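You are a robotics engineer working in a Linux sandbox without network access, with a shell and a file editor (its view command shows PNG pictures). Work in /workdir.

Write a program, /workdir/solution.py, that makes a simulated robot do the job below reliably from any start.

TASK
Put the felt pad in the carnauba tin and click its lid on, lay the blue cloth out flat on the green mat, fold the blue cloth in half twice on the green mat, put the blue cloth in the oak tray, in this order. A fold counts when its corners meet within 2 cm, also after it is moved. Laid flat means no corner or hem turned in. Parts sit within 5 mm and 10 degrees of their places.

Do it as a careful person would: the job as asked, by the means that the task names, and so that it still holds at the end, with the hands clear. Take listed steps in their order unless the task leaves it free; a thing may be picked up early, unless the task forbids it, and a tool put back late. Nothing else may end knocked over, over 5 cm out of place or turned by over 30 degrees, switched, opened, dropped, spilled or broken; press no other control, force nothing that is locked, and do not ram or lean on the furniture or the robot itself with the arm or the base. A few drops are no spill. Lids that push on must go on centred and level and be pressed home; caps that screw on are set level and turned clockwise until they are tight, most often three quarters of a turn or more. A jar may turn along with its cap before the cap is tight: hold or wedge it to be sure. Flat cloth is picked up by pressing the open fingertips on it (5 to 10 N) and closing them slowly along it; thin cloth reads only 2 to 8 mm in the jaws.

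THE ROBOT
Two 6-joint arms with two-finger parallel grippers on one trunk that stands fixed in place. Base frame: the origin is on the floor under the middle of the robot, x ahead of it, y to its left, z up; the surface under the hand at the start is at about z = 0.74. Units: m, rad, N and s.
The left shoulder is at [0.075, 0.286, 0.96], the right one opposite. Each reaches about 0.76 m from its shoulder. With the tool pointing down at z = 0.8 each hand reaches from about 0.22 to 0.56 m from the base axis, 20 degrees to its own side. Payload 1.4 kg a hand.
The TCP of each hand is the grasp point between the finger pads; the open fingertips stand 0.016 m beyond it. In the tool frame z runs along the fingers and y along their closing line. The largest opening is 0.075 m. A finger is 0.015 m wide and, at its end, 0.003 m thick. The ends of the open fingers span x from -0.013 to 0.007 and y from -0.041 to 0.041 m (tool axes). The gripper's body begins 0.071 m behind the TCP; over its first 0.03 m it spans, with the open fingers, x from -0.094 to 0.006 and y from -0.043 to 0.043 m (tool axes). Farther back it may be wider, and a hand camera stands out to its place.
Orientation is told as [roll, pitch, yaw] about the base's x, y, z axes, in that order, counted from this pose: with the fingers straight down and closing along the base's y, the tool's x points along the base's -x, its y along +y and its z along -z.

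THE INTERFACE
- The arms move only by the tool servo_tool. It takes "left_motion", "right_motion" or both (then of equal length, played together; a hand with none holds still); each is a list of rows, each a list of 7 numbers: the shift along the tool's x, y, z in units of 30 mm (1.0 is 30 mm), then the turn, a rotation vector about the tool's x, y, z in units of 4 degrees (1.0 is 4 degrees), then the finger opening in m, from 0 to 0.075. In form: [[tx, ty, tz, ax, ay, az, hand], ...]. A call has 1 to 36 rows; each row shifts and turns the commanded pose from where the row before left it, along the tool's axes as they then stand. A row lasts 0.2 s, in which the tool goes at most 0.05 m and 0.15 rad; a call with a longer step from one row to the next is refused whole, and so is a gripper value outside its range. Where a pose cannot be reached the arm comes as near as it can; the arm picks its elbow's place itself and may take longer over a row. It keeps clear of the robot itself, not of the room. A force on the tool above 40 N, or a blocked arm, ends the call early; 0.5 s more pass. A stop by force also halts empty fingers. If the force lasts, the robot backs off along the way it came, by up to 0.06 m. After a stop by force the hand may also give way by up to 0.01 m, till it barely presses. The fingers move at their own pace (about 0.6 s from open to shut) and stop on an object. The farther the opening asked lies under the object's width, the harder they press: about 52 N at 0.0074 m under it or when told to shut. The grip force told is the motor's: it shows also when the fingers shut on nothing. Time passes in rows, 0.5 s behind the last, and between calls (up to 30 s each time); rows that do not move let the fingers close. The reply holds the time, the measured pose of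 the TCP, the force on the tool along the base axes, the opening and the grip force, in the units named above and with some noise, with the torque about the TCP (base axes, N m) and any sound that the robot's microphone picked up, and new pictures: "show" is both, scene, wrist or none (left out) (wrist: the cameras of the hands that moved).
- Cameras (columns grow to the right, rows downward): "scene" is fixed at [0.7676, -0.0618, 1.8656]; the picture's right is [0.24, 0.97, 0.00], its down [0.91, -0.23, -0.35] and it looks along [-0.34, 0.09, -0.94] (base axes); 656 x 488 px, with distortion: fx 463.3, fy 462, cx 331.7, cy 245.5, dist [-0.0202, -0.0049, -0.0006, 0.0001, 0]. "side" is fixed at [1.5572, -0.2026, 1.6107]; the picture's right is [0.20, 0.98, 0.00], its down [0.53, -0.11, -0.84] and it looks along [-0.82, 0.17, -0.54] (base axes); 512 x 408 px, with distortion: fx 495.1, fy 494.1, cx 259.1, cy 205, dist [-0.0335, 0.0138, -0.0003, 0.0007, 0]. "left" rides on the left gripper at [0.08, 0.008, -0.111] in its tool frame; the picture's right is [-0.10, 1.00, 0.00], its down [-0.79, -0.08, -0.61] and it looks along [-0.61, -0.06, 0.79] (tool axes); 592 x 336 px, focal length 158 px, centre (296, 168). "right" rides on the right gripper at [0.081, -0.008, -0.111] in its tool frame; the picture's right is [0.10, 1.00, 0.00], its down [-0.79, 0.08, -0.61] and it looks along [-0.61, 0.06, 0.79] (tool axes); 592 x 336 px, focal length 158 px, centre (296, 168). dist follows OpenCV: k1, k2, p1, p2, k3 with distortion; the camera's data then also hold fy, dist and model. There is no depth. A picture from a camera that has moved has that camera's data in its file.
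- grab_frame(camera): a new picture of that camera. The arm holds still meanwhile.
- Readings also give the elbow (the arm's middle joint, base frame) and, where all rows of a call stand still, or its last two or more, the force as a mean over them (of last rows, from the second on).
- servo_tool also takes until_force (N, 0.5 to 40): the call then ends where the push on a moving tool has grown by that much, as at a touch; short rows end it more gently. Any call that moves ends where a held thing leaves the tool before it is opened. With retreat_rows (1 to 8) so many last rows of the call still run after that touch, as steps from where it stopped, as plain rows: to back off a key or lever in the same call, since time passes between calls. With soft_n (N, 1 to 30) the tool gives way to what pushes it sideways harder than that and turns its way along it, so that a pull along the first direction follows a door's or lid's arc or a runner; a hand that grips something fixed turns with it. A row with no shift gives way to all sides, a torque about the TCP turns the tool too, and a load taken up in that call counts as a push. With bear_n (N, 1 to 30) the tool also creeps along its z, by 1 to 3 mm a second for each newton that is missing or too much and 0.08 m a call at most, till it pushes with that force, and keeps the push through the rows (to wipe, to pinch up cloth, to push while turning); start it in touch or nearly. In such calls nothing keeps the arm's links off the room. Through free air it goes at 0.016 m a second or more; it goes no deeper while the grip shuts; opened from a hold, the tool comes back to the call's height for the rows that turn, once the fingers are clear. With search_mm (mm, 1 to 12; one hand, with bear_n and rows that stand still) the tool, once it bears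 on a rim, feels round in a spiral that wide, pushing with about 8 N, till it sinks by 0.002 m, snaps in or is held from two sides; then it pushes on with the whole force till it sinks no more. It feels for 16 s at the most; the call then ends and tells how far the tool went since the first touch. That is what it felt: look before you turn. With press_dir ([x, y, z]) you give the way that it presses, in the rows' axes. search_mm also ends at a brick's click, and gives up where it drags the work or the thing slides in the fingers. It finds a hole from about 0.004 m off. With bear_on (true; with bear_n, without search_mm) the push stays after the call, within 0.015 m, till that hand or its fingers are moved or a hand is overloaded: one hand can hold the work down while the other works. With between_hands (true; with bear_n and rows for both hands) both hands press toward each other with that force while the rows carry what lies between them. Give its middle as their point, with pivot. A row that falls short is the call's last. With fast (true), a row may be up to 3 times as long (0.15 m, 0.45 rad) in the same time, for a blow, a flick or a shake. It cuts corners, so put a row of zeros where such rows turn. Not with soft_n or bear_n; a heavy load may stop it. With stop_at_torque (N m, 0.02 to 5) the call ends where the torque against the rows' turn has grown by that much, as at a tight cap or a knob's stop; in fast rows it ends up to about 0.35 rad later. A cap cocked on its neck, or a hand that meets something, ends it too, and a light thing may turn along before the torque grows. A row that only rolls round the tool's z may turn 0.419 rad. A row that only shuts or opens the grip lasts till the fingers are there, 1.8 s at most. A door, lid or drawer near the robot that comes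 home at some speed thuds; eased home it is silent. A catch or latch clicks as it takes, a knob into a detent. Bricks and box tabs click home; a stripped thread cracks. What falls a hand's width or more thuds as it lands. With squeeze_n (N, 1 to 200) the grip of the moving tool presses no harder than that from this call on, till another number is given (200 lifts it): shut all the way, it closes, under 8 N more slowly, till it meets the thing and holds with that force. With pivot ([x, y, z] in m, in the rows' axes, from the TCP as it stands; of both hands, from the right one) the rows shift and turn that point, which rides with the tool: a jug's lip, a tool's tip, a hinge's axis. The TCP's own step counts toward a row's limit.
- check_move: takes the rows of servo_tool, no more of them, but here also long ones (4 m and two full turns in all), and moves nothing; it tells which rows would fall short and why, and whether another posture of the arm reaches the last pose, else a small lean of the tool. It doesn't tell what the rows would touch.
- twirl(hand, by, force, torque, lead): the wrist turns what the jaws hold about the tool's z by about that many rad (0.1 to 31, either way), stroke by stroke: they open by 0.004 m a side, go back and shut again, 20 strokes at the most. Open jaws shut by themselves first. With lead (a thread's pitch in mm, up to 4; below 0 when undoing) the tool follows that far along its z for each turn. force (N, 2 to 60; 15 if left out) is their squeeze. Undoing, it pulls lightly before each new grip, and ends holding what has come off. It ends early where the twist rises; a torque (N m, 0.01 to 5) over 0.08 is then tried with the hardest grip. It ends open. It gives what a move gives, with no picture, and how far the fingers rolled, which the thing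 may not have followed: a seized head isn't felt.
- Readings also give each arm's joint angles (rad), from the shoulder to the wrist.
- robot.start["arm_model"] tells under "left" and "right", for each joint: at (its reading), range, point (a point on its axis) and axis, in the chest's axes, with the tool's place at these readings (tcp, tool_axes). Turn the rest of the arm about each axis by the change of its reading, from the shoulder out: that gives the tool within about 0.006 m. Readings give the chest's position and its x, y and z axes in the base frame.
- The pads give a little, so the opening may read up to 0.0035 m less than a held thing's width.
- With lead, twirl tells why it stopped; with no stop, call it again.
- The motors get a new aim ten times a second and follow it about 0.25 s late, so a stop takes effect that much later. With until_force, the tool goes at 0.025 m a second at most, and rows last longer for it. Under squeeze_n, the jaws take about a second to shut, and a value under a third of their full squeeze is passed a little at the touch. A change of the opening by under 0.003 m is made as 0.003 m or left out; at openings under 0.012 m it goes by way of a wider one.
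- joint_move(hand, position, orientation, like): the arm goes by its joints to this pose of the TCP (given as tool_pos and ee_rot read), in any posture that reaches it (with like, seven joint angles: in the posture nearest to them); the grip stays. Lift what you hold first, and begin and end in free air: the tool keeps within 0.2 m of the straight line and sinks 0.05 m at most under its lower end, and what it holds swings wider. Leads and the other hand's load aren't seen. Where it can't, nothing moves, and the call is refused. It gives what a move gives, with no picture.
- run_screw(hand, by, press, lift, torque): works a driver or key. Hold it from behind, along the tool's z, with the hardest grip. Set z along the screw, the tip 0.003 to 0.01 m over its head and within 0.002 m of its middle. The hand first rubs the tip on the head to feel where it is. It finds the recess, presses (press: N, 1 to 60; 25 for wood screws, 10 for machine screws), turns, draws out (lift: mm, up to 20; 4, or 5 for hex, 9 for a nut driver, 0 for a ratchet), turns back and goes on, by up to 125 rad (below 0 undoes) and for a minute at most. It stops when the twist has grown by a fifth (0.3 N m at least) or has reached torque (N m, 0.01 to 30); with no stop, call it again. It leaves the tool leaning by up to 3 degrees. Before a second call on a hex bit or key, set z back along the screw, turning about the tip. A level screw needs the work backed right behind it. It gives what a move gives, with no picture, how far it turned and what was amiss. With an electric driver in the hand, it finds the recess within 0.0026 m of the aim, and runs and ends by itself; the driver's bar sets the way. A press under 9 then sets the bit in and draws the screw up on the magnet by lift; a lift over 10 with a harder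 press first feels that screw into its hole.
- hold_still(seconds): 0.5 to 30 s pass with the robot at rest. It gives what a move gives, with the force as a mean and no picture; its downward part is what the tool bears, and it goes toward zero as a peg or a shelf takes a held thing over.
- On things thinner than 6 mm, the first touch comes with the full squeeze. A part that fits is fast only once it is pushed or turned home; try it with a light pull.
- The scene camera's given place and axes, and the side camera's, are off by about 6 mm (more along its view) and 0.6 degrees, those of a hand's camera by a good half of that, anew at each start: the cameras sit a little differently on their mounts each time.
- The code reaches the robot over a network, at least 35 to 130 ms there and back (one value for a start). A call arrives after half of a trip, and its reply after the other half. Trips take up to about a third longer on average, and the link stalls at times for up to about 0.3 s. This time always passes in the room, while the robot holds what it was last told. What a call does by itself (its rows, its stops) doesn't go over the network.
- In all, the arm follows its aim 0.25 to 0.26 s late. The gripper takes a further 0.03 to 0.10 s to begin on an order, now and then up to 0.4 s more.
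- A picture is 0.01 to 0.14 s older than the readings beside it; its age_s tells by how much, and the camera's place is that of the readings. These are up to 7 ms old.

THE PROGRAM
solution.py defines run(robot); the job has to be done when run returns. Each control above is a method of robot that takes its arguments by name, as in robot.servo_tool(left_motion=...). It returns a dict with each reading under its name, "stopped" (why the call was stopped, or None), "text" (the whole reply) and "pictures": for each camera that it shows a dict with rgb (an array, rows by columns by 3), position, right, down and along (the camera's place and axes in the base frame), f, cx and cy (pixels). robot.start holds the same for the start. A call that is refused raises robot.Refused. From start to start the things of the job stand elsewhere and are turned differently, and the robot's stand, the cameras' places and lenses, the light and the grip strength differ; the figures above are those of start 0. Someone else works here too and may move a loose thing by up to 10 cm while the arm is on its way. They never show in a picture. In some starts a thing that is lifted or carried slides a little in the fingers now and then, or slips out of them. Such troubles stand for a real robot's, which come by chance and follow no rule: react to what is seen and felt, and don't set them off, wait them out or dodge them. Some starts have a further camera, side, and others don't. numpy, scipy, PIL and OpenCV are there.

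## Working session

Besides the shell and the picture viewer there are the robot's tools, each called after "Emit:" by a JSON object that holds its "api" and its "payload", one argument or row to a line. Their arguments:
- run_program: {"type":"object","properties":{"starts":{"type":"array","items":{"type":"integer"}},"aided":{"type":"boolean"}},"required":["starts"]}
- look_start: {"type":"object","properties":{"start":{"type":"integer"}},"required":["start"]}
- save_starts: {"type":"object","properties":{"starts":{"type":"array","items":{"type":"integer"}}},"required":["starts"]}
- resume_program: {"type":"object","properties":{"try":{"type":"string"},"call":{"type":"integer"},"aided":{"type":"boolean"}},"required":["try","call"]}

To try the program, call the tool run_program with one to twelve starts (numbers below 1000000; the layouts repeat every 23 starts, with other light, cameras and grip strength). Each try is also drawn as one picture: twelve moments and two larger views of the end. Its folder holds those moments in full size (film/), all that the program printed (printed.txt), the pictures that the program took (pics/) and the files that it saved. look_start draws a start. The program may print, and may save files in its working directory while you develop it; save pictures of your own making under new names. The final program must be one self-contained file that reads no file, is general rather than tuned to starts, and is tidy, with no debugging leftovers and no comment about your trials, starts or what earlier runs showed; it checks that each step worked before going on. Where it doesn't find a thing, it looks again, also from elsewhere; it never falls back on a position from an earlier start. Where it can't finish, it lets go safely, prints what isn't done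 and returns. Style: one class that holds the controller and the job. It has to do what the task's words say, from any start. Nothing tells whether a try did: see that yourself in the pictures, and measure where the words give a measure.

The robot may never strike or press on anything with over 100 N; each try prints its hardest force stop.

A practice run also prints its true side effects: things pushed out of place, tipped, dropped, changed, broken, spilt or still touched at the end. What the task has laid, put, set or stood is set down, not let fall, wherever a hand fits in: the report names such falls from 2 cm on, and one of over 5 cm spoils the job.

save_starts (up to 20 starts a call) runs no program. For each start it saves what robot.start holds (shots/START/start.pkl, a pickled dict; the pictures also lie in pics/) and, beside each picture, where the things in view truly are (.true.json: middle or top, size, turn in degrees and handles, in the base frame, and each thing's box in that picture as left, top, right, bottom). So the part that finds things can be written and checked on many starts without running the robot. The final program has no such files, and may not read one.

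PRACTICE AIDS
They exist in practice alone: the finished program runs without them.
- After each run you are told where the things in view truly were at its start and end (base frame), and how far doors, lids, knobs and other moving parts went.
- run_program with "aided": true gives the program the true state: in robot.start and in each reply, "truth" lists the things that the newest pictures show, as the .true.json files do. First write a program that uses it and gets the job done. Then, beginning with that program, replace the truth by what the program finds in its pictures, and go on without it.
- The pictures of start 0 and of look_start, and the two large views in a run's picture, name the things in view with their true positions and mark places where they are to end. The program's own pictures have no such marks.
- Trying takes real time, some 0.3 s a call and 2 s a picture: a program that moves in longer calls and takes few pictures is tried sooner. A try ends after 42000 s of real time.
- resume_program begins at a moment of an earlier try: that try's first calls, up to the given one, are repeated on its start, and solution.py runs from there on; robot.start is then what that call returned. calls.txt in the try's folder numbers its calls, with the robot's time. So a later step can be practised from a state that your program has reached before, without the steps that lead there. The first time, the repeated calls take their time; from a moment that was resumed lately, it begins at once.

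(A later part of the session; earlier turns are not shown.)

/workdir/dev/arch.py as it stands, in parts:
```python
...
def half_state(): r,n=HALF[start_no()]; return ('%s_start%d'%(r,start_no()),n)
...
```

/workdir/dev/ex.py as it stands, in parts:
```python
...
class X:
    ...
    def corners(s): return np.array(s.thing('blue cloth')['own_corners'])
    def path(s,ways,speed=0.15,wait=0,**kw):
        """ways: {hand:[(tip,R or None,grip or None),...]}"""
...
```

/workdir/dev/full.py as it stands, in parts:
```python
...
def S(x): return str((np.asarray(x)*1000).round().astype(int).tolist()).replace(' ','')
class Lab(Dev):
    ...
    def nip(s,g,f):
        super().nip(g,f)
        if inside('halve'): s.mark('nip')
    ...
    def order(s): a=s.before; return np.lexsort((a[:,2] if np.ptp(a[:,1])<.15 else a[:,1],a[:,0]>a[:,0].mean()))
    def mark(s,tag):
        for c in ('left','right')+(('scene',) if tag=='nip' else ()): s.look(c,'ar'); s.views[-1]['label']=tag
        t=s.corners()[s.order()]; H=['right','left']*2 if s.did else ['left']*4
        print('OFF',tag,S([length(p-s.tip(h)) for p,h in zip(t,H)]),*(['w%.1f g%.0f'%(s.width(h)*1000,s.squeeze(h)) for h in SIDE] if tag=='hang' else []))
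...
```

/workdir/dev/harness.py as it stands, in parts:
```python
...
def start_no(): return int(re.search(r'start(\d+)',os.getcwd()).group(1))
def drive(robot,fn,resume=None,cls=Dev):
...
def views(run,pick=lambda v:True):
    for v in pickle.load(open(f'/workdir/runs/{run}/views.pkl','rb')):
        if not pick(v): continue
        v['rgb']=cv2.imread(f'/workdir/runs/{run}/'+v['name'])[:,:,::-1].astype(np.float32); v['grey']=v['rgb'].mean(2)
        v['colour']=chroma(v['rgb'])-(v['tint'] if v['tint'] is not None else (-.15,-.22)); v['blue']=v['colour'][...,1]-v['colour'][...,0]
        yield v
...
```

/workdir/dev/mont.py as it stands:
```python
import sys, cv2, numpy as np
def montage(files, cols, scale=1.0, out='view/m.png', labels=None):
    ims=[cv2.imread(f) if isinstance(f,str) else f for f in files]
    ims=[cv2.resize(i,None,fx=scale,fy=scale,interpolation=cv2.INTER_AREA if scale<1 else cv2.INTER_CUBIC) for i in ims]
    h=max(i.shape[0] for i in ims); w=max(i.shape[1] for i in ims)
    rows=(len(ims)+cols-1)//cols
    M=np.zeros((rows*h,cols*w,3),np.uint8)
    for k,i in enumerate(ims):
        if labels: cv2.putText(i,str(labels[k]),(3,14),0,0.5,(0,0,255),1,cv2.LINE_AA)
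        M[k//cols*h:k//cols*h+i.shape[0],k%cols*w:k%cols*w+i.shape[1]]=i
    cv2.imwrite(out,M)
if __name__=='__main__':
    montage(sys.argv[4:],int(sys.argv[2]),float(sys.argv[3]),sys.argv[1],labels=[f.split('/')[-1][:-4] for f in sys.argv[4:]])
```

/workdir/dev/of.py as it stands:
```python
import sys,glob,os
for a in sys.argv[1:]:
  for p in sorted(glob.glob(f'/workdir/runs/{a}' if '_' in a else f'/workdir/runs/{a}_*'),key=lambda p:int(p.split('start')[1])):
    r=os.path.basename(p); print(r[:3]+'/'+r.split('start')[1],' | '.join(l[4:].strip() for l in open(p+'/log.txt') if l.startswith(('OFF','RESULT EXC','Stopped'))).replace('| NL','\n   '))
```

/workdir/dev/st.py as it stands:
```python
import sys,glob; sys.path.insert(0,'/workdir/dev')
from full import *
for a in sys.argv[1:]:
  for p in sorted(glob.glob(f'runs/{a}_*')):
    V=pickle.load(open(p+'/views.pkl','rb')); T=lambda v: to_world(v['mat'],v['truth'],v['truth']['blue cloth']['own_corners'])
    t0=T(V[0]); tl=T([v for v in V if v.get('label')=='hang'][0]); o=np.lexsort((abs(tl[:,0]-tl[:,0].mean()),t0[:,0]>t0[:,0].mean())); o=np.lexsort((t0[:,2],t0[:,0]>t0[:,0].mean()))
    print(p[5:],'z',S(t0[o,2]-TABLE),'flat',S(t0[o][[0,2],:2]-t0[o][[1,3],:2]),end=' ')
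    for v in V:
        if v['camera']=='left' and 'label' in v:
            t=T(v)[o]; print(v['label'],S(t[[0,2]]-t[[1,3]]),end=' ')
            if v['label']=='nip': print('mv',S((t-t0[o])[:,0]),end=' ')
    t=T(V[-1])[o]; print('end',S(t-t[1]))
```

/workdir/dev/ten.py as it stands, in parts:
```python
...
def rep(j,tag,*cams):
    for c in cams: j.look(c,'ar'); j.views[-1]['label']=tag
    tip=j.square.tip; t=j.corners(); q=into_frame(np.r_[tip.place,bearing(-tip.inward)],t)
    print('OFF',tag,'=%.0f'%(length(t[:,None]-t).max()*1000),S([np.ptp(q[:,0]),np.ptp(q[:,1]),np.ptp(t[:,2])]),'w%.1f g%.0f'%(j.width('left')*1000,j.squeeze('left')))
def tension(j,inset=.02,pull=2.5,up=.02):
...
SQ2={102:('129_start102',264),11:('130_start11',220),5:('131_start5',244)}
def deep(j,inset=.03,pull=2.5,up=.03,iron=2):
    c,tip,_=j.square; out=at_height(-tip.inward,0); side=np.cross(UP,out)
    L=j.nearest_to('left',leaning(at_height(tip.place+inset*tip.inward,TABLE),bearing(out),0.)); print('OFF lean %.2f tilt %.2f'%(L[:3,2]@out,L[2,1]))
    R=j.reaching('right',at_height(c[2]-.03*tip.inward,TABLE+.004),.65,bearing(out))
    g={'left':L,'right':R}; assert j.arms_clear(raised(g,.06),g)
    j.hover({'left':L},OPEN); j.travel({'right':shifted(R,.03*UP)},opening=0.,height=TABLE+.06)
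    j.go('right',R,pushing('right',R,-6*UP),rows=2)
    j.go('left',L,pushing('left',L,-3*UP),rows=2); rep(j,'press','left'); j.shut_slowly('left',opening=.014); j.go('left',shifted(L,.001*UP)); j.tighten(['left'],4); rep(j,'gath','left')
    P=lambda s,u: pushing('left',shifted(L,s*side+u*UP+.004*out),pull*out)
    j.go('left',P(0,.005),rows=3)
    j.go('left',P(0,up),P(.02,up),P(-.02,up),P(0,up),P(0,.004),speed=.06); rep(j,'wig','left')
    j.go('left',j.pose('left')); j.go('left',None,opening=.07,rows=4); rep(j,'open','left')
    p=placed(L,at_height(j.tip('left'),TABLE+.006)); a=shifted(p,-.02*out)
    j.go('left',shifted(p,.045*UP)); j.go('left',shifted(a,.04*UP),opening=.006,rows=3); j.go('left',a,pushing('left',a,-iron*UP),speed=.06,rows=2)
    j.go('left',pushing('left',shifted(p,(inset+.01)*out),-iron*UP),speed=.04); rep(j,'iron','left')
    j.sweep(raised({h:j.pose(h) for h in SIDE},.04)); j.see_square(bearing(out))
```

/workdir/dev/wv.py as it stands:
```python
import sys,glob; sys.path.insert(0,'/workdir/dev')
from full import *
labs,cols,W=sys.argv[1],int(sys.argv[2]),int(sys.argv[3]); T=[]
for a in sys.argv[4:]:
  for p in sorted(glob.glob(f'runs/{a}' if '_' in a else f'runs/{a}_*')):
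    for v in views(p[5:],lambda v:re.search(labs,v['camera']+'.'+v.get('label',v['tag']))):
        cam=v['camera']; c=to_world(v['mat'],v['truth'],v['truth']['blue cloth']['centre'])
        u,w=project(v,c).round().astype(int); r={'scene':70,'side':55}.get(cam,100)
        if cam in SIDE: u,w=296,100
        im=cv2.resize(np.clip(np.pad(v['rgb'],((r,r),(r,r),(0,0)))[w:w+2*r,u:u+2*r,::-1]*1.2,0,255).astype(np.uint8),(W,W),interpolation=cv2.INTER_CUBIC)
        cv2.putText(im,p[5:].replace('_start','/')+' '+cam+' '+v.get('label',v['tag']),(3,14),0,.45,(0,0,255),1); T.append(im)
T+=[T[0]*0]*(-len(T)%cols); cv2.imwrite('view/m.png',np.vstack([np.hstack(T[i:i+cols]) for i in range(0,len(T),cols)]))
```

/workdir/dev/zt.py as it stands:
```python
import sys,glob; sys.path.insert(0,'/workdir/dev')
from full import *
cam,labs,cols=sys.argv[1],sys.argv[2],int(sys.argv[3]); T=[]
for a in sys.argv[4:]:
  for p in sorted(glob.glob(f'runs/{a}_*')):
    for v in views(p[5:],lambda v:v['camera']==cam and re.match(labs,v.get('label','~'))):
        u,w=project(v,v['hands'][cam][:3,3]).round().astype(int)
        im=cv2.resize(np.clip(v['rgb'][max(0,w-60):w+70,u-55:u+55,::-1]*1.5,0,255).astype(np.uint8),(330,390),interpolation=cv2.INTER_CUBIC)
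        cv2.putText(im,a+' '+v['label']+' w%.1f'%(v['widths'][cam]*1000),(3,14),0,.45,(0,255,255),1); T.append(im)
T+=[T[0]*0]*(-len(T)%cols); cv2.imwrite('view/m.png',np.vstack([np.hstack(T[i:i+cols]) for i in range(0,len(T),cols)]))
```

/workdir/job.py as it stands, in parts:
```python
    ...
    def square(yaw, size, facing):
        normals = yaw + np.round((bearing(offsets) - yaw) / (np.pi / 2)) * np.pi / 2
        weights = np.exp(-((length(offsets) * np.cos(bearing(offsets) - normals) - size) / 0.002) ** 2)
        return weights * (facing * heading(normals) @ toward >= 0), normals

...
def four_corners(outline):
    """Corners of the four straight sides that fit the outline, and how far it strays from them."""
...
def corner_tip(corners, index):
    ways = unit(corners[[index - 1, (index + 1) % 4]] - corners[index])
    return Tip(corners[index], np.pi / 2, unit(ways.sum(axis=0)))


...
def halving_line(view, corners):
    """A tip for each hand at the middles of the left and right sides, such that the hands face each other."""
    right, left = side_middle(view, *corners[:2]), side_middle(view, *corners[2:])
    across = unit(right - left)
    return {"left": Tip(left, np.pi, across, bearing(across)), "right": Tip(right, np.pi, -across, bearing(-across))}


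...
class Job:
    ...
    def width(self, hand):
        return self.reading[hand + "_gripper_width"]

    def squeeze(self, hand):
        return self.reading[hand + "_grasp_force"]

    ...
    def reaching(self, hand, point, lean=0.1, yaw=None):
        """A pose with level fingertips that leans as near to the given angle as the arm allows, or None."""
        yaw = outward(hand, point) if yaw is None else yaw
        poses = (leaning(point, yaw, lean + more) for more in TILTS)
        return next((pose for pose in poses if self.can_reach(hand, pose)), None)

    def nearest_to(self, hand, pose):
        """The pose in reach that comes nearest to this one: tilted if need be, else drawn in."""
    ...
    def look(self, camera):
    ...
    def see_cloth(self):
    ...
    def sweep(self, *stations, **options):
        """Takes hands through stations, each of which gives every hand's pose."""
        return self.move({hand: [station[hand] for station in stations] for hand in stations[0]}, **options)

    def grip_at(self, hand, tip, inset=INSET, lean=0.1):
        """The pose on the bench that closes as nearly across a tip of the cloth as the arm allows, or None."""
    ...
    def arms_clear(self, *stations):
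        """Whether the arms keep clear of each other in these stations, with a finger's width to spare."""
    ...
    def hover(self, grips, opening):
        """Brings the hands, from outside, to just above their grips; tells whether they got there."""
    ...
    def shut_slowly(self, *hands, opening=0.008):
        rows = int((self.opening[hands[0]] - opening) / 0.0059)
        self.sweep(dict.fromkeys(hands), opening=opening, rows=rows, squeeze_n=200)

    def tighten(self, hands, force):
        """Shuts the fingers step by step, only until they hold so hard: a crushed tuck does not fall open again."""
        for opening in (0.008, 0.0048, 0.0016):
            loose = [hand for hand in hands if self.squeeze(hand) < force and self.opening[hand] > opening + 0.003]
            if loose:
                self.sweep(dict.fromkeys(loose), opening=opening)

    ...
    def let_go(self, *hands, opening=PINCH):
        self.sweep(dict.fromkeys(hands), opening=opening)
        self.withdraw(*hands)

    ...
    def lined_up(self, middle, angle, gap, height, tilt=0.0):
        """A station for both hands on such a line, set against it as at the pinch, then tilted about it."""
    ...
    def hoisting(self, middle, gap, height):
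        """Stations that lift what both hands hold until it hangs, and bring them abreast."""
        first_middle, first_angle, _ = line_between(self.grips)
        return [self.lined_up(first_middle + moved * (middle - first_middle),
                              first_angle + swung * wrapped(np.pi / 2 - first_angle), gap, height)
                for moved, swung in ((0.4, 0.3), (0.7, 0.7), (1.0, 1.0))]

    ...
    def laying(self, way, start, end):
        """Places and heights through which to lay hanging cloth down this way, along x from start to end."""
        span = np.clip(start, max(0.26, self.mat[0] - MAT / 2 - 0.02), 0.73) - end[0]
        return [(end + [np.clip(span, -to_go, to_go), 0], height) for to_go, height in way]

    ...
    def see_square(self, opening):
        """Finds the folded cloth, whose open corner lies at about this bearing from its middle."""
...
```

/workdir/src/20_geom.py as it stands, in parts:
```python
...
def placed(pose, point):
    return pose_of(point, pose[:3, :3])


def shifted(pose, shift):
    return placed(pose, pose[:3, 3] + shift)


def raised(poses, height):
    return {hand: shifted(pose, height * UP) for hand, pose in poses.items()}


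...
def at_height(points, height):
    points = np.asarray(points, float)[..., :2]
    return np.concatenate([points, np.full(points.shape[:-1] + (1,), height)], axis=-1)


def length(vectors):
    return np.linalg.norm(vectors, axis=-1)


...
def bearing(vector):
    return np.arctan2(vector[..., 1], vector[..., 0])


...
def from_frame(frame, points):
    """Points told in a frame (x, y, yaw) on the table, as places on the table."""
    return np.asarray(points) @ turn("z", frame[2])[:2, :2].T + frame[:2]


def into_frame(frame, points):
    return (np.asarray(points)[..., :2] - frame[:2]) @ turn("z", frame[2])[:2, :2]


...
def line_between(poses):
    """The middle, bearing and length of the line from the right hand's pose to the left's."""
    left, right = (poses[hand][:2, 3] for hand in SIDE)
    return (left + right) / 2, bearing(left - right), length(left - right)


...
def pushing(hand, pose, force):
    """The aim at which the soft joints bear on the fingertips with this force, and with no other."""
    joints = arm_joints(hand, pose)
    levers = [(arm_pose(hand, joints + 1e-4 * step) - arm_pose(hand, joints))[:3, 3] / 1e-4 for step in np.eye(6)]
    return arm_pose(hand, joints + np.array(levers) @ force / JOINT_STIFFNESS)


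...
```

View /workdir/view/m.png

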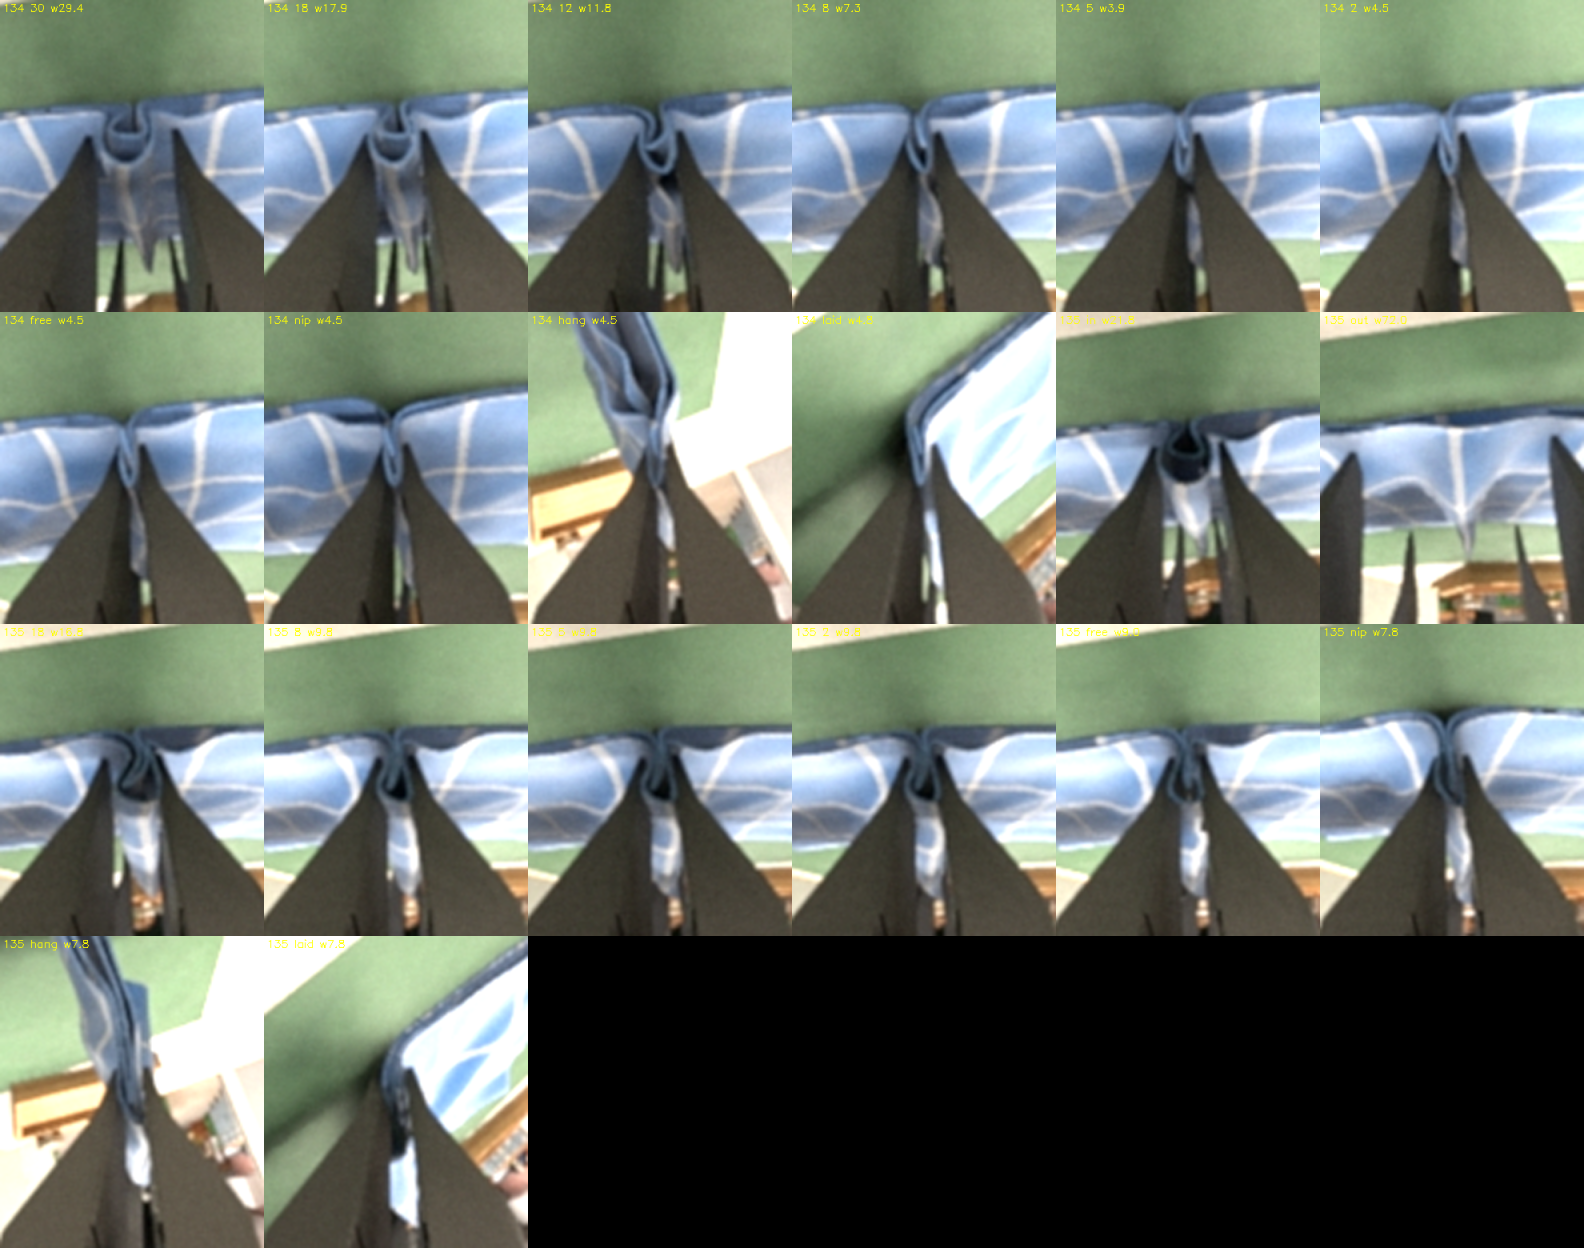

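```bash
cd /workdir; cat >> dev/arch.py <<'EOF'
def var4(j,inset=.018,op=WIDE_PINCH,lean=.45,more=-.002,tilt=.7,force=6.5,shut=.015,bias=0.):
    c=four_corners(j.see_cloth())[0]; tips=halving_line(j.scene,c); j.did=None; o=j.order()
    def X(tag): j.look('left','ar'); j.views[-1]['label']=tag; print('OFF',tag,S((j.corners()-j.before)[o][:,0]*[1,1,-1,-1]),'g%.1f'%j.squeeze('left'))
    g={h:shifted(j.grip_at(h,t,inset,lean),[bias,0,0]) for h,t in tips.items()}; j.hover(g,op); P={h:pushing(h,p,-force*UP) for h,p in g.items()}
    j.sweep(g,P,rows=2); j.shut_slowly(*SIDE,opening=shut); j.tighten(['right'],5); X('in')
    j.sweep(raised(g,.002)); j.tighten(['right'],3); j.sweep(raised(g,.02),rows=2); j.mark('nip')
    end=max(.37,j.mat[0]-.17); gap=line_between(j.grips)[2]+more
    way=j.laying(HALVING,end+.23,np.array([end,c[:,1].mean()]))
    def carry(st,sp): Job.carry(j,st,sp)
    carry(j.hoisting(way[0][0],gap,way[0][1]+.025),.12); j.mark('hang')
    carry([j.lined_up(p,np.pi/2,gap,h,tilt) for p,h in way],.12); j.mark('laid')
    j.let_go(*SIDE,opening=.026); j.see_square(np.pi/4)
EOF
cat > solution.py <<'EOF'
import sys; sys.path.insert(0,'/workdir/dev')
from arch import *
def run(robot): drive(robot,lambda j:var4(j),resume=half_state(),cls=Lab)
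EOF
```

```text
(no output)
```

Emit:
{"api": "resume_program", "payload": {
  "try": "069_start5",
  "call": 219,
  "aided": true
}}

```text
start 5: the program ran to its end; ended at 479 s after 26 calls; force stops 0; side effects: none; picture: runs/136_start5/film.png
truly, at the start (base frame, m): felt pad middle [0.456, -0.479, 0.757], turned -21.0 degrees; carnauba tin lid middle [0.469, -0.628, 0.765], turned -111.0 degrees; blue cloth middle [0.556, 0.204, 0.76], its own corners [[0.527, 0.264, 0.741], [0.475, 0.183, 0.753], [0.625, 0.195, 0.741], [0.6, 0.32, 0.741]], 22% lying open; green mat top [0.52, -0.13, 0.74], turned -90.0 degrees; oak tray top [0.483, -0.466, 0.748], turned -21.0 degrees; carnauba wax tin middle [0.38, -0.594, 0.769], turned -21.0 degrees; oak tray middle [0.468, -0.505, 0.756], turned -21.0 degrees
truly, at the end (base frame, m): carnauba tin lid middle [0.422, -0.594, 0.787], turned -72.0 degrees; blue cloth middle [0.45, -0.073, 0.757], its own corners [[0.534, 0.019, 0.741], [0.501, -0.073, 0.741], [0.501, -0.094, 0.752], [0.492, -0.114, 0.745]], 18% lying open; green mat top [0.52, -0.13, 0.74], turned -90.0 degrees; oak tray top [0.523, -0.465, 0.748], turned -21.0 degrees; carnauba wax tin middle [0.422, -0.594, 0.769], turned -12.0 degrees; oak tray middle [0.508, -0.505, 0.756], turned -21.0 degrees
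EXC RuntimeError('the cloth is not folded square') real 165 cpu 1
```

Emit:
{"api": "resume_program", "payload": {
  "try": "069_start11",
  "call": 194,
  "aided": true
}}

```text
start 11: the program ran to its end; ended at 420 s after 25 calls; force stops 0; side effects: none; picture: runs/137_start11/film.png
truly, at the start (base frame, m): felt pad middle [0.442, -0.253, 0.757], turned 67.0 degrees; carnauba tin lid middle [0.59, -0.246, 0.765], turned -23.0 degrees; blue cloth middle [0.518, 0.39, 0.757], its own corners [[0.458, 0.41, 0.741], [0.441, 0.318, 0.75], [0.608, 0.396, 0.741], [0.552, 0.52, 0.745]], 24% lying open; green mat top [0.47, 0.02, 0.74], turned -90.0 degrees; oak tray top [0.429, -0.226, 0.748], turned 67.0 degrees; oak tray middle [0.468, -0.242, 0.756], turned 67.0 degrees; carnauba wax tin middle [0.553, -0.333, 0.769], turned 67.0 degrees
truly, at the end (base frame, m): carnauba tin lid middle [0.59, -0.457, 0.787], turned -32.0 degrees; blue cloth middle [0.441, -0.027, 0.748], its own corners [[0.543, 0.001, 0.741], [0.535, 0.016, 0.75], [0.507, 0.033, 0.742], [0.532, 0.009, 0.754]], 26% lying open; green mat top [0.47, 0.02, 0.74], turned -90.0 degrees; oak tray top [0.463, -0.351, 0.748], turned 68.0 degrees
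 real 136 cpu 1
```

Emit:
{"api": "resume_program", "payload": {
  "try": "098_start102",
  "call": 236,
  "aided": true
}}

```text
start 102: the program ran to its end; ended at 440 s after 27 calls; force stops 0; side effects: none; picture: runs/138_start102/film.png
truly, at the start (base frame, m): felt pad middle [0.414, -0.396, 0.757], turned 37.0 degrees; carnauba tin lid middle [0.546, -0.465, 0.765], turned -53.0 degrees; blue cloth middle [0.516, 0.183, 0.759], its own corners [[0.48, 0.238, 0.741], [0.416, 0.174, 0.743], [0.593, 0.181, 0.741], [0.618, 0.275, 0.741]], 23% lying open; green mat top [0.47, -0.13, 0.74], turned -90.0 degrees; oak tray top [0.417, -0.366, 0.748], turned 37.0 degrees; carnauba wax tin middle [0.47, -0.522, 0.769], turned 37.0 degrees; oak tray middle [0.442, -0.4, 0.756], turned 37.0 degrees
truly, at the end (base frame, m): carnauba tin lid middle [0.473, -0.614, 0.787], turned -63.0 degrees; blue cloth middle [0.439, -0.038, 0.744], its own corners [[0.527, 0.03, 0.751], [0.539, 0.008, 0.751], [0.51, 0.045, 0.747], [0.488, 0.034, 0.741]], 29% lying open; green mat top [0.47, -0.13, 0.74], turned -90.0 degrees; oak tray top [0.418, -0.459, 0.748], turned 37.0 degrees; oak tray middle [0.444, -0.492, 0.756], turned 37.0 degrees; carnauba wax tin middle [0.473, -0.614, 0.769], turned 44.0 degrees
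 real 126 cpu 1
```

```bash
cd /workdir; python dev/of.py 136 137 138; python dev/st.py 136 137 138 | sed 's/z .*hang/hang/'; sed -i 's/(330,390)/(242,286)/' dev/zt.py; python dev/zt.py left '.' 4 136 137 138
```

```text
136/5 in [27,30,22,24] g6.4 | nip [142,136,141,141] | hang [226,229,210,157] w13.7 g0 w3.9 g27 | laid [171,182,162,157] | LT EXC RuntimeError('the cloth is not folded square')
137/11 in [26,26,28,27] g0.3 | nip [134,134,144,139] | hang [180,167,187,173] w15.0 g0 w4.0 g20 | laid [169,140,182,170] | #219 va saw 29 =48 [22,43,13]
138/102 in [29,25,22,25] g1.9 | nip [137,134,138,135] | hang [144,141,155,143] w13.7 g2 w3.7 g16 | laid [128,107,151,141] | #263 va saw 58 =58 [27,53,10]
136_start5 hang [[11,5,-6],[-77,-68,-6]] laid [[5,20,8],[-31,-94,0]] end [[9,20,7],[0,0,0],[9,41,-4],[42,133,-4]]
137_start11 hang [[10,-26,-10],[-41,2,-10]] laid [[25,-23,11],[5,-14,-10]] end [[25,-24,12],[0,0,0],[36,-32,-1],[28,-17,8]]
138_start102 hang [[18,4,1],[-15,-13,-19]] laid [[22,10,6],[12,-22,0]] end [[22,11,6],[0,0,0],[51,-26,10],[39,-4,10]]
```

View /workdir/view/m.png

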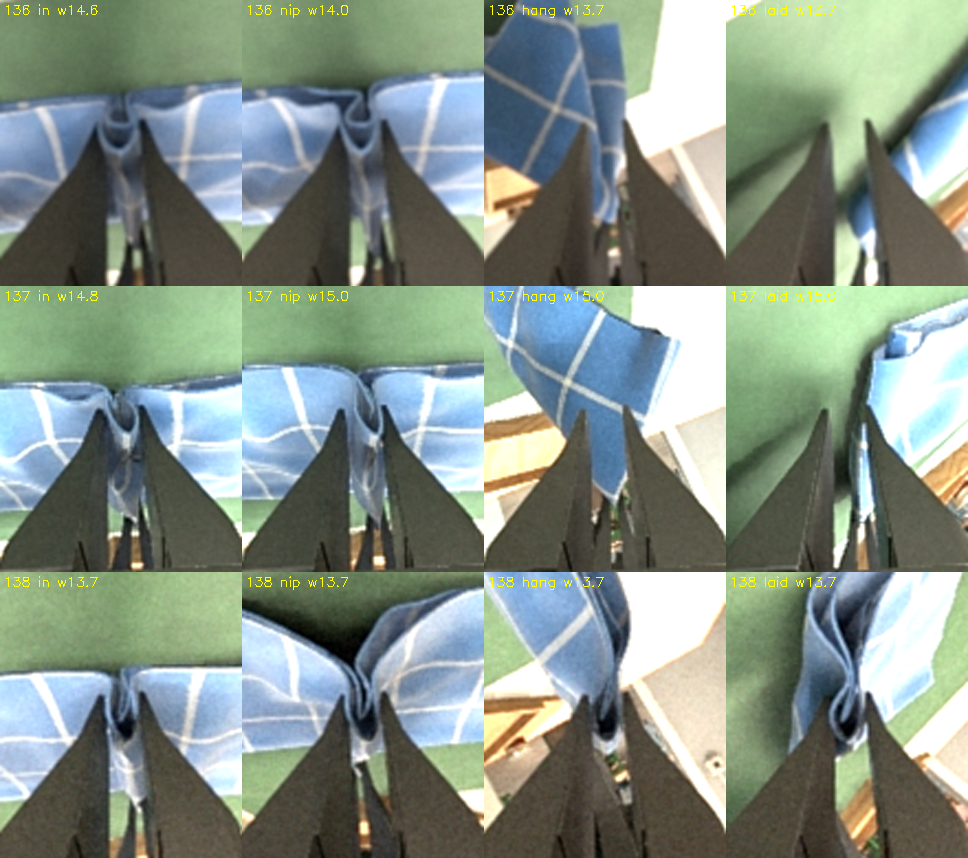

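```bash
cd /workdir; cat >> dev/ten.py <<'EOF'
def repr_(j,tag,*cams):
    for c in cams: j.look(c,'ar'); j.views[-1]['label']=tag
    tip=j.square.tip; t=j.corners(); q=into_frame(np.r_[tip.place,bearing(-tip.inward)],t)
    print('OFF',tag,'=%.0f'%(length(t[:,None]-t).max()*1000),S([np.ptp(q[:,0]),np.ptp(q[:,1]),np.ptp(t[:,2])]),*(['w%.1f g%.0f'%(j.width('right')*1000,j.squeeze('right'))]*(tag=='up')))
def high(j,depth=.02,h=.14,wig=.03,force=3,back=.05,end=-.005):
    tip=j.square.tip; place=tip.place+depth*tip.inward; out=at_height(-tip.inward,0)
    grip=j.reaching('right',at_height(place,TABLE),0.,bearing(out)); print('OFF lean %.2f'%np.arccos(-grip[2,2]))
    j.hover({'right':grip},OPEN); j.go('right',grip,pushing('right',grip,-force*UP),rows=2)
    j.shut_slowly('right',opening=.014); j.go('right',shifted(grip,.001*UP)); j.tighten(['right'],3); repr_(j,'shut','right'); f=np.r_[tip.place,bearing(tip.inward)]
    def to(*st): j.carry([{'right':placed(grip,at_height(from_frame(f,s[:2]),TABLE+s[2]))} for s in st],.1)
    inn=depth+h-back; to((depth+.01,0,.04),(inn,0,h)); repr_(j,'up','scene')
    if wig: to((inn,wig,h),(inn,-wig,h),(inn,0,h))
    to((end+.02,0,.05),(end,0,.006)); repr_(j,'down','right'); j.go('right',None,opening=.04); repr_(j,'open','right')
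    place=j.tip('right')[:2]-.007*tip.inward
    pat=j.nearest_to('right',placed(grip,at_height(place,TABLE+.008))); inside=shifted(pat,at_height(.04*tip.inward,.004))
    j.go('right',shifted(pat,.035*UP)); j.go('right',shifted(inside,.03*UP),opening=.008,rows=3)
    j.go('right',inside,pat,pushing('right',pat,-3*UP),speed=.06,rows=2); j.go('right',shifted(pat,.04*UP)); j.see_square(bearing(out))
def series(j,f,*V):
    j.did=None; j.see_square(np.pi/4)
    for k in V: print('OFF NL'); f(j,**k)
EOF
cat > solution.py <<'EOF'
import sys; sys.path.insert(0,'/workdir/dev')
from ten import *
def run(robot): drive(robot,lambda j:series(j,high,dict(h=.13),dict(h=.17)),resume=SQ2[start_no()],cls=Lab)
EOF
```

```text
(no output)
```

Emit:
{"api": "resume_program", "payload": {
  "try": "129_start102",
  "call": 264,
  "aided": true
}}

```text
start 102: the program ran to its end; ended at 515 s after 45 calls; force stops 0; side effects: none; picture: runs/139_start102/film.png
truly, at the start (base frame, m): felt pad middle [0.414, -0.396, 0.757], turned 37.0 degrees; carnauba tin lid middle [0.546, -0.465, 0.765], turned -53.0 degrees; blue cloth middle [0.516, 0.183, 0.759], its own corners [[0.48, 0.238, 0.741], [0.416, 0.174, 0.743], [0.593, 0.181, 0.741], [0.618, 0.275, 0.741]], 23% lying open; green mat top [0.47, -0.13, 0.74], turned -90.0 degrees; oak tray top [0.417, -0.366, 0.748], turned 37.0 degrees; carnauba wax tin middle [0.47, -0.522, 0.769], turned 37.0 degrees; oak tray middle [0.442, -0.4, 0.756], turned 37.0 degrees
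truly, at the end (base frame, m): carnauba tin lid middle [0.473, -0.614, 0.787], turned -63.0 degrees; blue cloth middle [0.464, 0.009, 0.753], its own corners [[0.542, 0.109, 0.741], [0.537, 0.101, 0.741], [0.537, 0.083, 0.741], [0.492, 0.068, 0.741]], 23% lying open; green mat top [0.47, -0.13, 0.74], turned -90.0 degrees; oak tray top [0.418, -0.459, 0.748], turned 37.0 degrees; oak tray middle [0.444, -0.492, 0.756], turned 37.0 degrees; carnauba wax tin middle [0.473, -0.614, 0.769], turned 44.0 degrees
 real 215 cpu 1
```

Emit:
{"api": "resume_program", "payload": {
  "try": "131_start5",
  "call": 244,
  "aided": true
}}

```text
start 5: the program ran to its end; ended at 562 s after 47 calls; force stops 0; side effects: none; picture: runs/140_start5/film.png
truly, at the start (base frame, m): felt pad middle [0.456, -0.479, 0.757], turned -21.0 degrees; carnauba tin lid middle [0.469, -0.628, 0.765], turned -111.0 degrees; blue cloth middle [0.556, 0.204, 0.76], its own corners [[0.527, 0.264, 0.741], [0.475, 0.183, 0.753], [0.625, 0.195, 0.741], [0.6, 0.32, 0.741]], 22% lying open; green mat top [0.52, -0.13, 0.74], turned -90.0 degrees; oak tray top [0.483, -0.466, 0.748], turned -21.0 degrees; carnauba wax tin middle [0.38, -0.594, 0.769], turned -21.0 degrees; oak tray middle [0.468, -0.505, 0.756], turned -21.0 degrees
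truly, at the end (base frame, m): carnauba tin lid middle [0.422, -0.594, 0.787], turned -72.0 degrees; blue cloth middle [0.492, -0.005, 0.745], its own corners [[0.569, 0.076, 0.747], [0.582, 0.062, 0.747], [0.583, 0.061, 0.744], [0.568, 0.068, 0.741]], 26% lying open; green mat top [0.52, -0.13, 0.74], turned -90.0 degrees; oak tray top [0.523, -0.465, 0.748], turned -21.0 degrees; carnauba wax tin middle [0.422, -0.594, 0.769], turned -12.0 degrees; oak tray middle [0.508, -0.505, 0.756], turned -21.0 degrees
 real 272 cpu 1
```

Emit:
{"api": "resume_program", "payload": {
  "try": "130_start11",
  "call": 220,
  "aided": true
}}

```text
start 11: the program ran to its end; ended at 505 s after 46 calls; force stops 0; side effects: none; picture: runs/141_start11/film.png
truly, at the start (base frame, m): felt pad middle [0.442, -0.253, 0.757], turned 67.0 degrees; carnauba tin lid middle [0.59, -0.246, 0.765], turned -23.0 degrees; blue cloth middle [0.518, 0.39, 0.757], its own corners [[0.458, 0.41, 0.741], [0.441, 0.318, 0.75], [0.608, 0.396, 0.741], [0.552, 0.52, 0.745]], 24% lying open; green mat top [0.47, 0.02, 0.74], turned -90.0 degrees; oak tray top [0.429, -0.226, 0.748], turned 67.0 degrees; oak tray middle [0.468, -0.242, 0.756], turned 67.0 degrees; carnauba wax tin middle [0.553, -0.333, 0.769], turned 67.0 degrees
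truly, at the end (base frame, m): carnauba tin lid middle [0.59, -0.457, 0.787], turned -32.0 degrees; blue cloth middle [0.519, 0.073, 0.752], its own corners [[0.586, 0.149, 0.741], [0.603, 0.147, 0.742], [0.582, 0.137, 0.741], [0.579, 0.122, 0.746]], 21% lying open; green mat top [0.47, 0.02, 0.74], turned -90.0 degrees; oak tray top [0.463, -0.351, 0.748], turned 68.0 degrees
 real 297 cpu 1
```

```bash
cd /workdir; python dev/of.py 139 140 141; python dev/wv.py 'up|down|f2' 7 230 139 140 141
```

```text
139/102 #265 se saw 25 =29 [11,24,16] 
    | lean 0.36 | shut =33 [13,9,30] | up =171 [77,8,154] w7.8 g1 | down =38 [2,8,38] | open =30 [7,12,28] | #287 hi saw 10 =25 [16,19,12] 
    | lean 0.52 | shut =29 [22,5,19] | up =197 [82,11,185] w7.3 g6 | down =71 [64,21,27] | open =62 [62,17,6] | #309 hi saw 8 =65 [63,27,0]
140/5 #245 se saw 31 =30 [6,27,10] 
    | lean 0.36 | shut =24 [13,4,20] | up =24 [13,4,20] w5.6 g8 | down =23 [12,4,21] | open =21 [10,13,19] | #270 hi saw 25 =19 [8,18,7] 
    | lean 0.48 | shut =20 [13,6,16] | up =19 [13,6,16] w7.0 g4 | down =20 [12,5,17] | open =22 [10,14,19] | #291 hi saw 24 =21 [6,21,6]
141/11 #221 se saw 36 =32 [7,32,10] 
    | lean 0.40 | shut =29 [20,4,29] | up =25 [20,4,25] w7.2 g5 | down =25 [21,5,25] | open =25 [16,4,25] | #242 hi saw 9 =25 [22,16,10] 
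    | lean 0.60 | shut =29 [29,5,21] | up =29 [29,4,21] w4.4 g54 | down =29 [28,4,22] | open =30 [29,7,15] | #266 hi saw 11 =35 [35,14,5]
```

View /workdir/view/m.png

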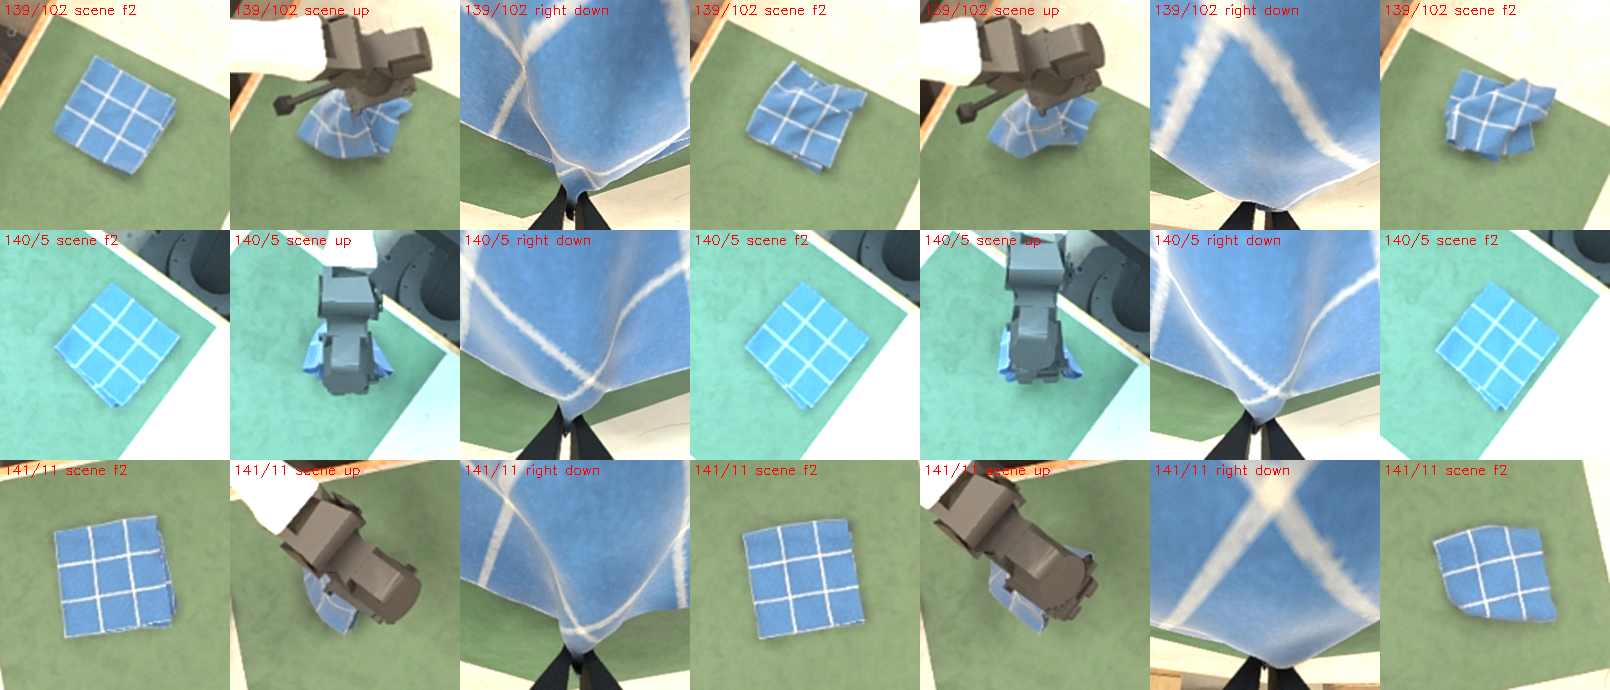

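```bash
cd /workdir; ls -ltr dev/*.py | awk '{print $8,$9}' | sed 's#dev/##' | tr '\n' ' '; echo; for r in $(ls -d runs/0[3-9]*); do n=${r#runs/}; if [ -f $r/log.txt ]; then f=$(grep -o '^#[0-9]* t[0-9.+]* [a-z_0-9]*' $r/log.txt | awk '{print $3}' | grep -v -E '^(sweep|park|settle|aim_here|calibrate|fetch|bring|views_of_tin|release_pad|seat_lid|press_home|slide_tray|swivel|hover|smooth|stroke_rim)$' | awk '!s[$0]++' | tr '\n' ','); echo "${n:0:3} $f"; fi; done | uniq | awk '{a[$2]=a[$2]" "$1} END{for(k in a) print k":"a[k]}' | sort -t: -k2 | cut -c1-200
```

```text
00:40 ov.py 00:40 mont.py 00:40 lib.py 00:42 kin.py 00:42 ex.py 00:51 col.py 00:51 cal.py 00:52 cal2.py 00:53 tips.py 00:58 a.py 01:02 cal3.py 01:02 cal4.py 01:09 cal5.py 01:14 fr.py 01:15 kp.py 01:16 kp2.py 02:08 lay.py 04:45 reach2.py 05:40 fv2.py 05:42 fl.py 05:55 fv.py 06:11 fold1.py 06:54 gv.py 07:20 fold2.py 07:31 sp.py 07:33 pw.py 07:34 pv.py 07:45 batch_full.py 08:44 sq.py 08:45 f1v.py 08:48 pick.py 08:55 tp.py 08:57 pe.py 09:40 tl.py 09:44 par.py 11:44 cv.py 11:48 wg.py 11:48 kn.py 11:59 sv.py 12:30 harness.py 12:34 ed.py 14:54 bar.py 15:21 of.py 15:48 spr.py 16:20 al.py 16:20 av.py 21:59 rv.py 22:27 full.py 23:44 tk.py 23:45 st.py 02:16 wv.py 02:49 arch.py 02:58 zt.py 02:59 ten.py 
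: 030 037 068 068 068 068 069 069 098 098 098
pinch,: 031 032 034 060 061
drag,pinch,exp,: 033
pinch,steer,: 035 036
quickpad,pinch,steer,: 038
pinch,exp,: 039
pinch2,: 040 041 042
ridge,: 043 044 045 046 047 048 049 050 051 052 053 055 056
arch,: 054
steer,pinch,: 057 058 059 062 063
see_tin,put_lid_on,: 064 064
see_tin,: 064 064 065 066 066 066
see_tin,fold_again,: 066
see_tin,put_lid_on,views_of,: 066
see_tin,put_lid_on,views_of,fold_again,steer,: 066
see_tin,steer,: 066
see_tin,fold_again,steer,: 066 066
exp,: 067 072 074 075
set_down,steer,: 068
steer,: 068
set_down,: 068 068 068
put_lid_on,fold_again,: 069
fold_again,: 069 069
put_lid_on,: 069 098
peer,shake,: 070
peer,exp,shake,: 071
shake,: 073
bar,: 076 077 078 079 080 081 082 083
fix,: 084 085
jog,: 086 087
push,: 088 089
jog2,: 090 091
steer,tow2,: 092 093
fold_again,scoop_hems,: 094 098
fold_again,scoop_hems,see_corners,: 095
fold_again,scoop_hems,gather,tow,steer,: 096
study,: 097
fold_again,scoop_hems,steer,gather,tow,: 098
put_lid_on,fold_again,scoop_hems,: 098
trial,: 099
```

```bash
cd /workdir; cat dev/tp.py | cut -c1-260 | head -60; grep -n "def tow2" -A16 dev/*.py | cut -c1-240 | head -30; for n in 057 058 059 060 061 062 063 092 093; do echo $n $(grep -h '^    ' runs/${n}_*/log.txt | grep '\[\[' | python -c "
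import sys,re,numpy as np
for l in sys.stdin:
    try: t=np.array(eval(re.search(r'\[\[.*\]\]',l)[0])); print(l.split()[0],int(1000*np.linalg.norm(t[:,None]-t,axis=-1).max()),end=' ')
    except Exception: pass
"); done
```

```text
import sys,glob; sys.path.insert(0,'/workdir/dev')
from harness import *
from mont import montage
L=[]
for r in sorted(glob.glob('runs/06[456]_*')):
    r=r[5:]; j=offline(r,30); s=r
    for h in SIDE:
        V=list(views(r,lambda v:v['camera']==h and v['tag']=='calibrate'))[1:]
        e=project({**V[0],'pose':j.mount[h]},OPEN_TIPS); m,t=gripper_shape(V,e); d=t-e; s+=' %s %s'%(h[0],d.round(1).ravel())
        s+=" %d"%(m.sum()/1000)
        if r in("064_start16","066_start6","065_start12"):
            g=np.percentile([v['grey'] for v in V],70,axis=0); im=cv2.cvtColor(g.astype(np.uint8),8); im[m,2]=120; im=cv2.resize(im,None,fx=3,fy=3)
            for p in t: cv2.circle(im,tuple((p*3+1).astype(int)),3,(0,255,0))
            L.append((im[240:600,600:1200],r+h))
    print(s)
montage([x[0] for x in L][:6],3,1,labels=[x[1] for x in L][:6])
dev/bar.py:77:def tow2(j,d=.022,lean=.1,h=.06):
dev/bar.py-78-    c=j.line_up(j.see_square(.785)); c=np.roll(c,2,axis=0); j.square('f2',c); t=j.corners(); a=bearing(t.mean(0)[:2]-c[0]); q=into_frame(np.r_[c[0],a],t)
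dev/bar.py-79-    p=from_frame(np.r_[c[0],a],[q[:,0].mean()-d+.007,(q[:,1].min()+q[:,1].max())/2]); u=at_height(heading(a),0)
dev/bar.py-80-    f=outward('right',(p+j.tray[:2])/2); yaw=f+wrapped(a-f,np.pi); flip=abs(wrapped(yaw-a))>1; print('OFF yaw',round(yaw,2),round(a,2))
dev/bar.py-81-    if flip: p=p+.002*heading(a)
dev/bar.py-82-    g=j.reaching('right',at_height(p,TABLE),0.,yaw); j.hover({'right':g},OPEN)
dev/bar.py-83-    j.go('right',g,pushing('right',g,-3*UP),rows=2)
dev/bar.py-84-    j.go('right',None,opening=.014,rows=8); j.go('right',shifted(g,.002*UP))
dev/bar.py-85-    for o in (.009,.007,.0055,.0045,.0035):
dev/bar.py-86-        if j.reading['right_grasp_force']<1.5: j.go('right',None,opening=o)
dev/bar.py-87-    print('OFF w%.1f g%.0f'%(j.width('right')*1000,j.reading['right_grasp_force'])); spread(j,'shut',a)
dev/bar.py-88-    back=heading(j.tray[2]+j.entry); T=j.tray[:2]
dev/bar.py-89-    j.carry([{'right':placed(g,at_height(p,TABLE+z))} for p,z in ((p,h),(T+.05*back,h))],.08); j.snap('up','scene')
dev/bar.py-90-    j.carry([{'right':placed(g,at_height(p,TABLE+z))} for p,z in ((T-.03*back,.04),(T-.088*back,.014))],.08); spread(j,'up',a)
dev/bar.py-91-    j.go('right',None,opening=.04); spread(j,'open',a); j.withdraw('right')
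dev/bar.py-92-    c=j.see_square(a+np.pi); j.square('f2',c)
dev/bar.py-93-    P=placed(g,at_height(j.corners().mean(0)[:2]+.008*back,TRAY_FLOOR+.008)); j.travel({'right':shifted(P,.03*UP-.04*u)},opening=.008)
--
dev/fold2.py:49:def tow2(j,c,tip,goal,inset,opening,high=.044,force=4,slow=10,tilt=0.):
dev/fold2.py-50-    a=bearing(tip.inward); o=outward('right',(tip.place+goal)/2); tip=tip._replace(yaw=o+wrapped(a+np.pi/2-o,np.pi))
dev/fold2.py-51-    j.pinch({'right':tip},inset,opening,0.,force,slow); print('OFF w',j.width('right')); j.look('right','two'); g=j.grips['right']; d=goal-c.mean(0); D=length(d)
dev/fold2.py-52-    way=[{'right':tilted(shifted(g,at_height(far*unit(d),h)),a,tilt)} for far,h in ((.015,high),(.15,high),(D-.06,.035),(D,.018))]
dev/fold2.py-53-    j.carry(way[:2],.08); j.look('right','two'); j.carry(way[2:],.08); j.look('right','two'); j.let_go('right',opening=.024)
057
058
059
060
061
062
063
092 shut 49 up 23 up 23 open 23 open 22
093 shut 27 up 27 up 27 open 20 open 12
```

```bash
cd /workdir; cat > dev/cl.py <<'EOF'
from arch import *
def st(j,tag,*cams):
    for c in cams: j.look(c,'ar'); j.views[-1]['label']=tag
    t=j.corners()[j.order()]; print('OFF',tag,S(t[:2 if tag=='nip' else 4]-j.tip('left')),*['w%.1f g%.0f'%(j.width(h)*1000,j.squeeze(h)) for h in SIDE])
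def rel(j,o,tag):
    t=j.corners()[o]; print('OFF',tag,S(t[1:]-t[0]),'=%.0f'%(length(t[:,None]-t).max()*1000))
def classic(j,inset=(.024,.028),lean=(.2,.7),op=OPEN,apex=.115,over=-.02,zend=.02,force=4):
    c=four_corners(j.see_cloth())[0]; j.did=None; o=j.order()[[2,3,1,0]]; rel(j,o[:2],'low')
    tips={'left':corner_tip(c,3),'right':corner_tip(c,0)}; ends={'left':corner_tip(c,2),'right':corner_tip(c,1)}; inset=dict(zip(SIDE,inset)); lean=dict(zip(SIDE,lean))
    g={h:j.grip_at(h,t,inset[h],lean[h]) for h,t in tips.items()}; print('OFF lean',*['%.2f'%np.arccos(-p[2,2]) for p in g.values()])
    assert j.arms_clear({h:shifted(p,[0,.005*SIDE[h],0]) for h,p in g.items()}); j.hover(g,op)
    j.nip(g,force); j.tighten(g,3); st(j,'nip','left','right')
    e={h:t.place+inset[h]*t.inward+[over,0] for h,t in ends.items()}
    def at(p,z): return {h:placed(g[h],at_height(g[h][:2,3]*(1-p)+e[h]*p,TABLE+z)) for h in SIDE}
    j.carry([at(.1,.055),at(.35,apex),at(.6,apex),at(.9,.05),at(1,zend)],.1); st(j,'laid','left','right')
    j.let_go(*SIDE,opening=.05); j.look('left','ar'); j.views[-1]['label']='off'; rel(j,o,'off'); j.see_square(np.pi/4)
EOF
cat > solution.py <<'EOF'
import sys; sys.path.insert(0,'/workdir/dev')
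from cl import *
def run(robot): drive(robot,lambda j:classic(j),resume=half_state(),cls=Lab)
EOF
```

```text
(no output)
```

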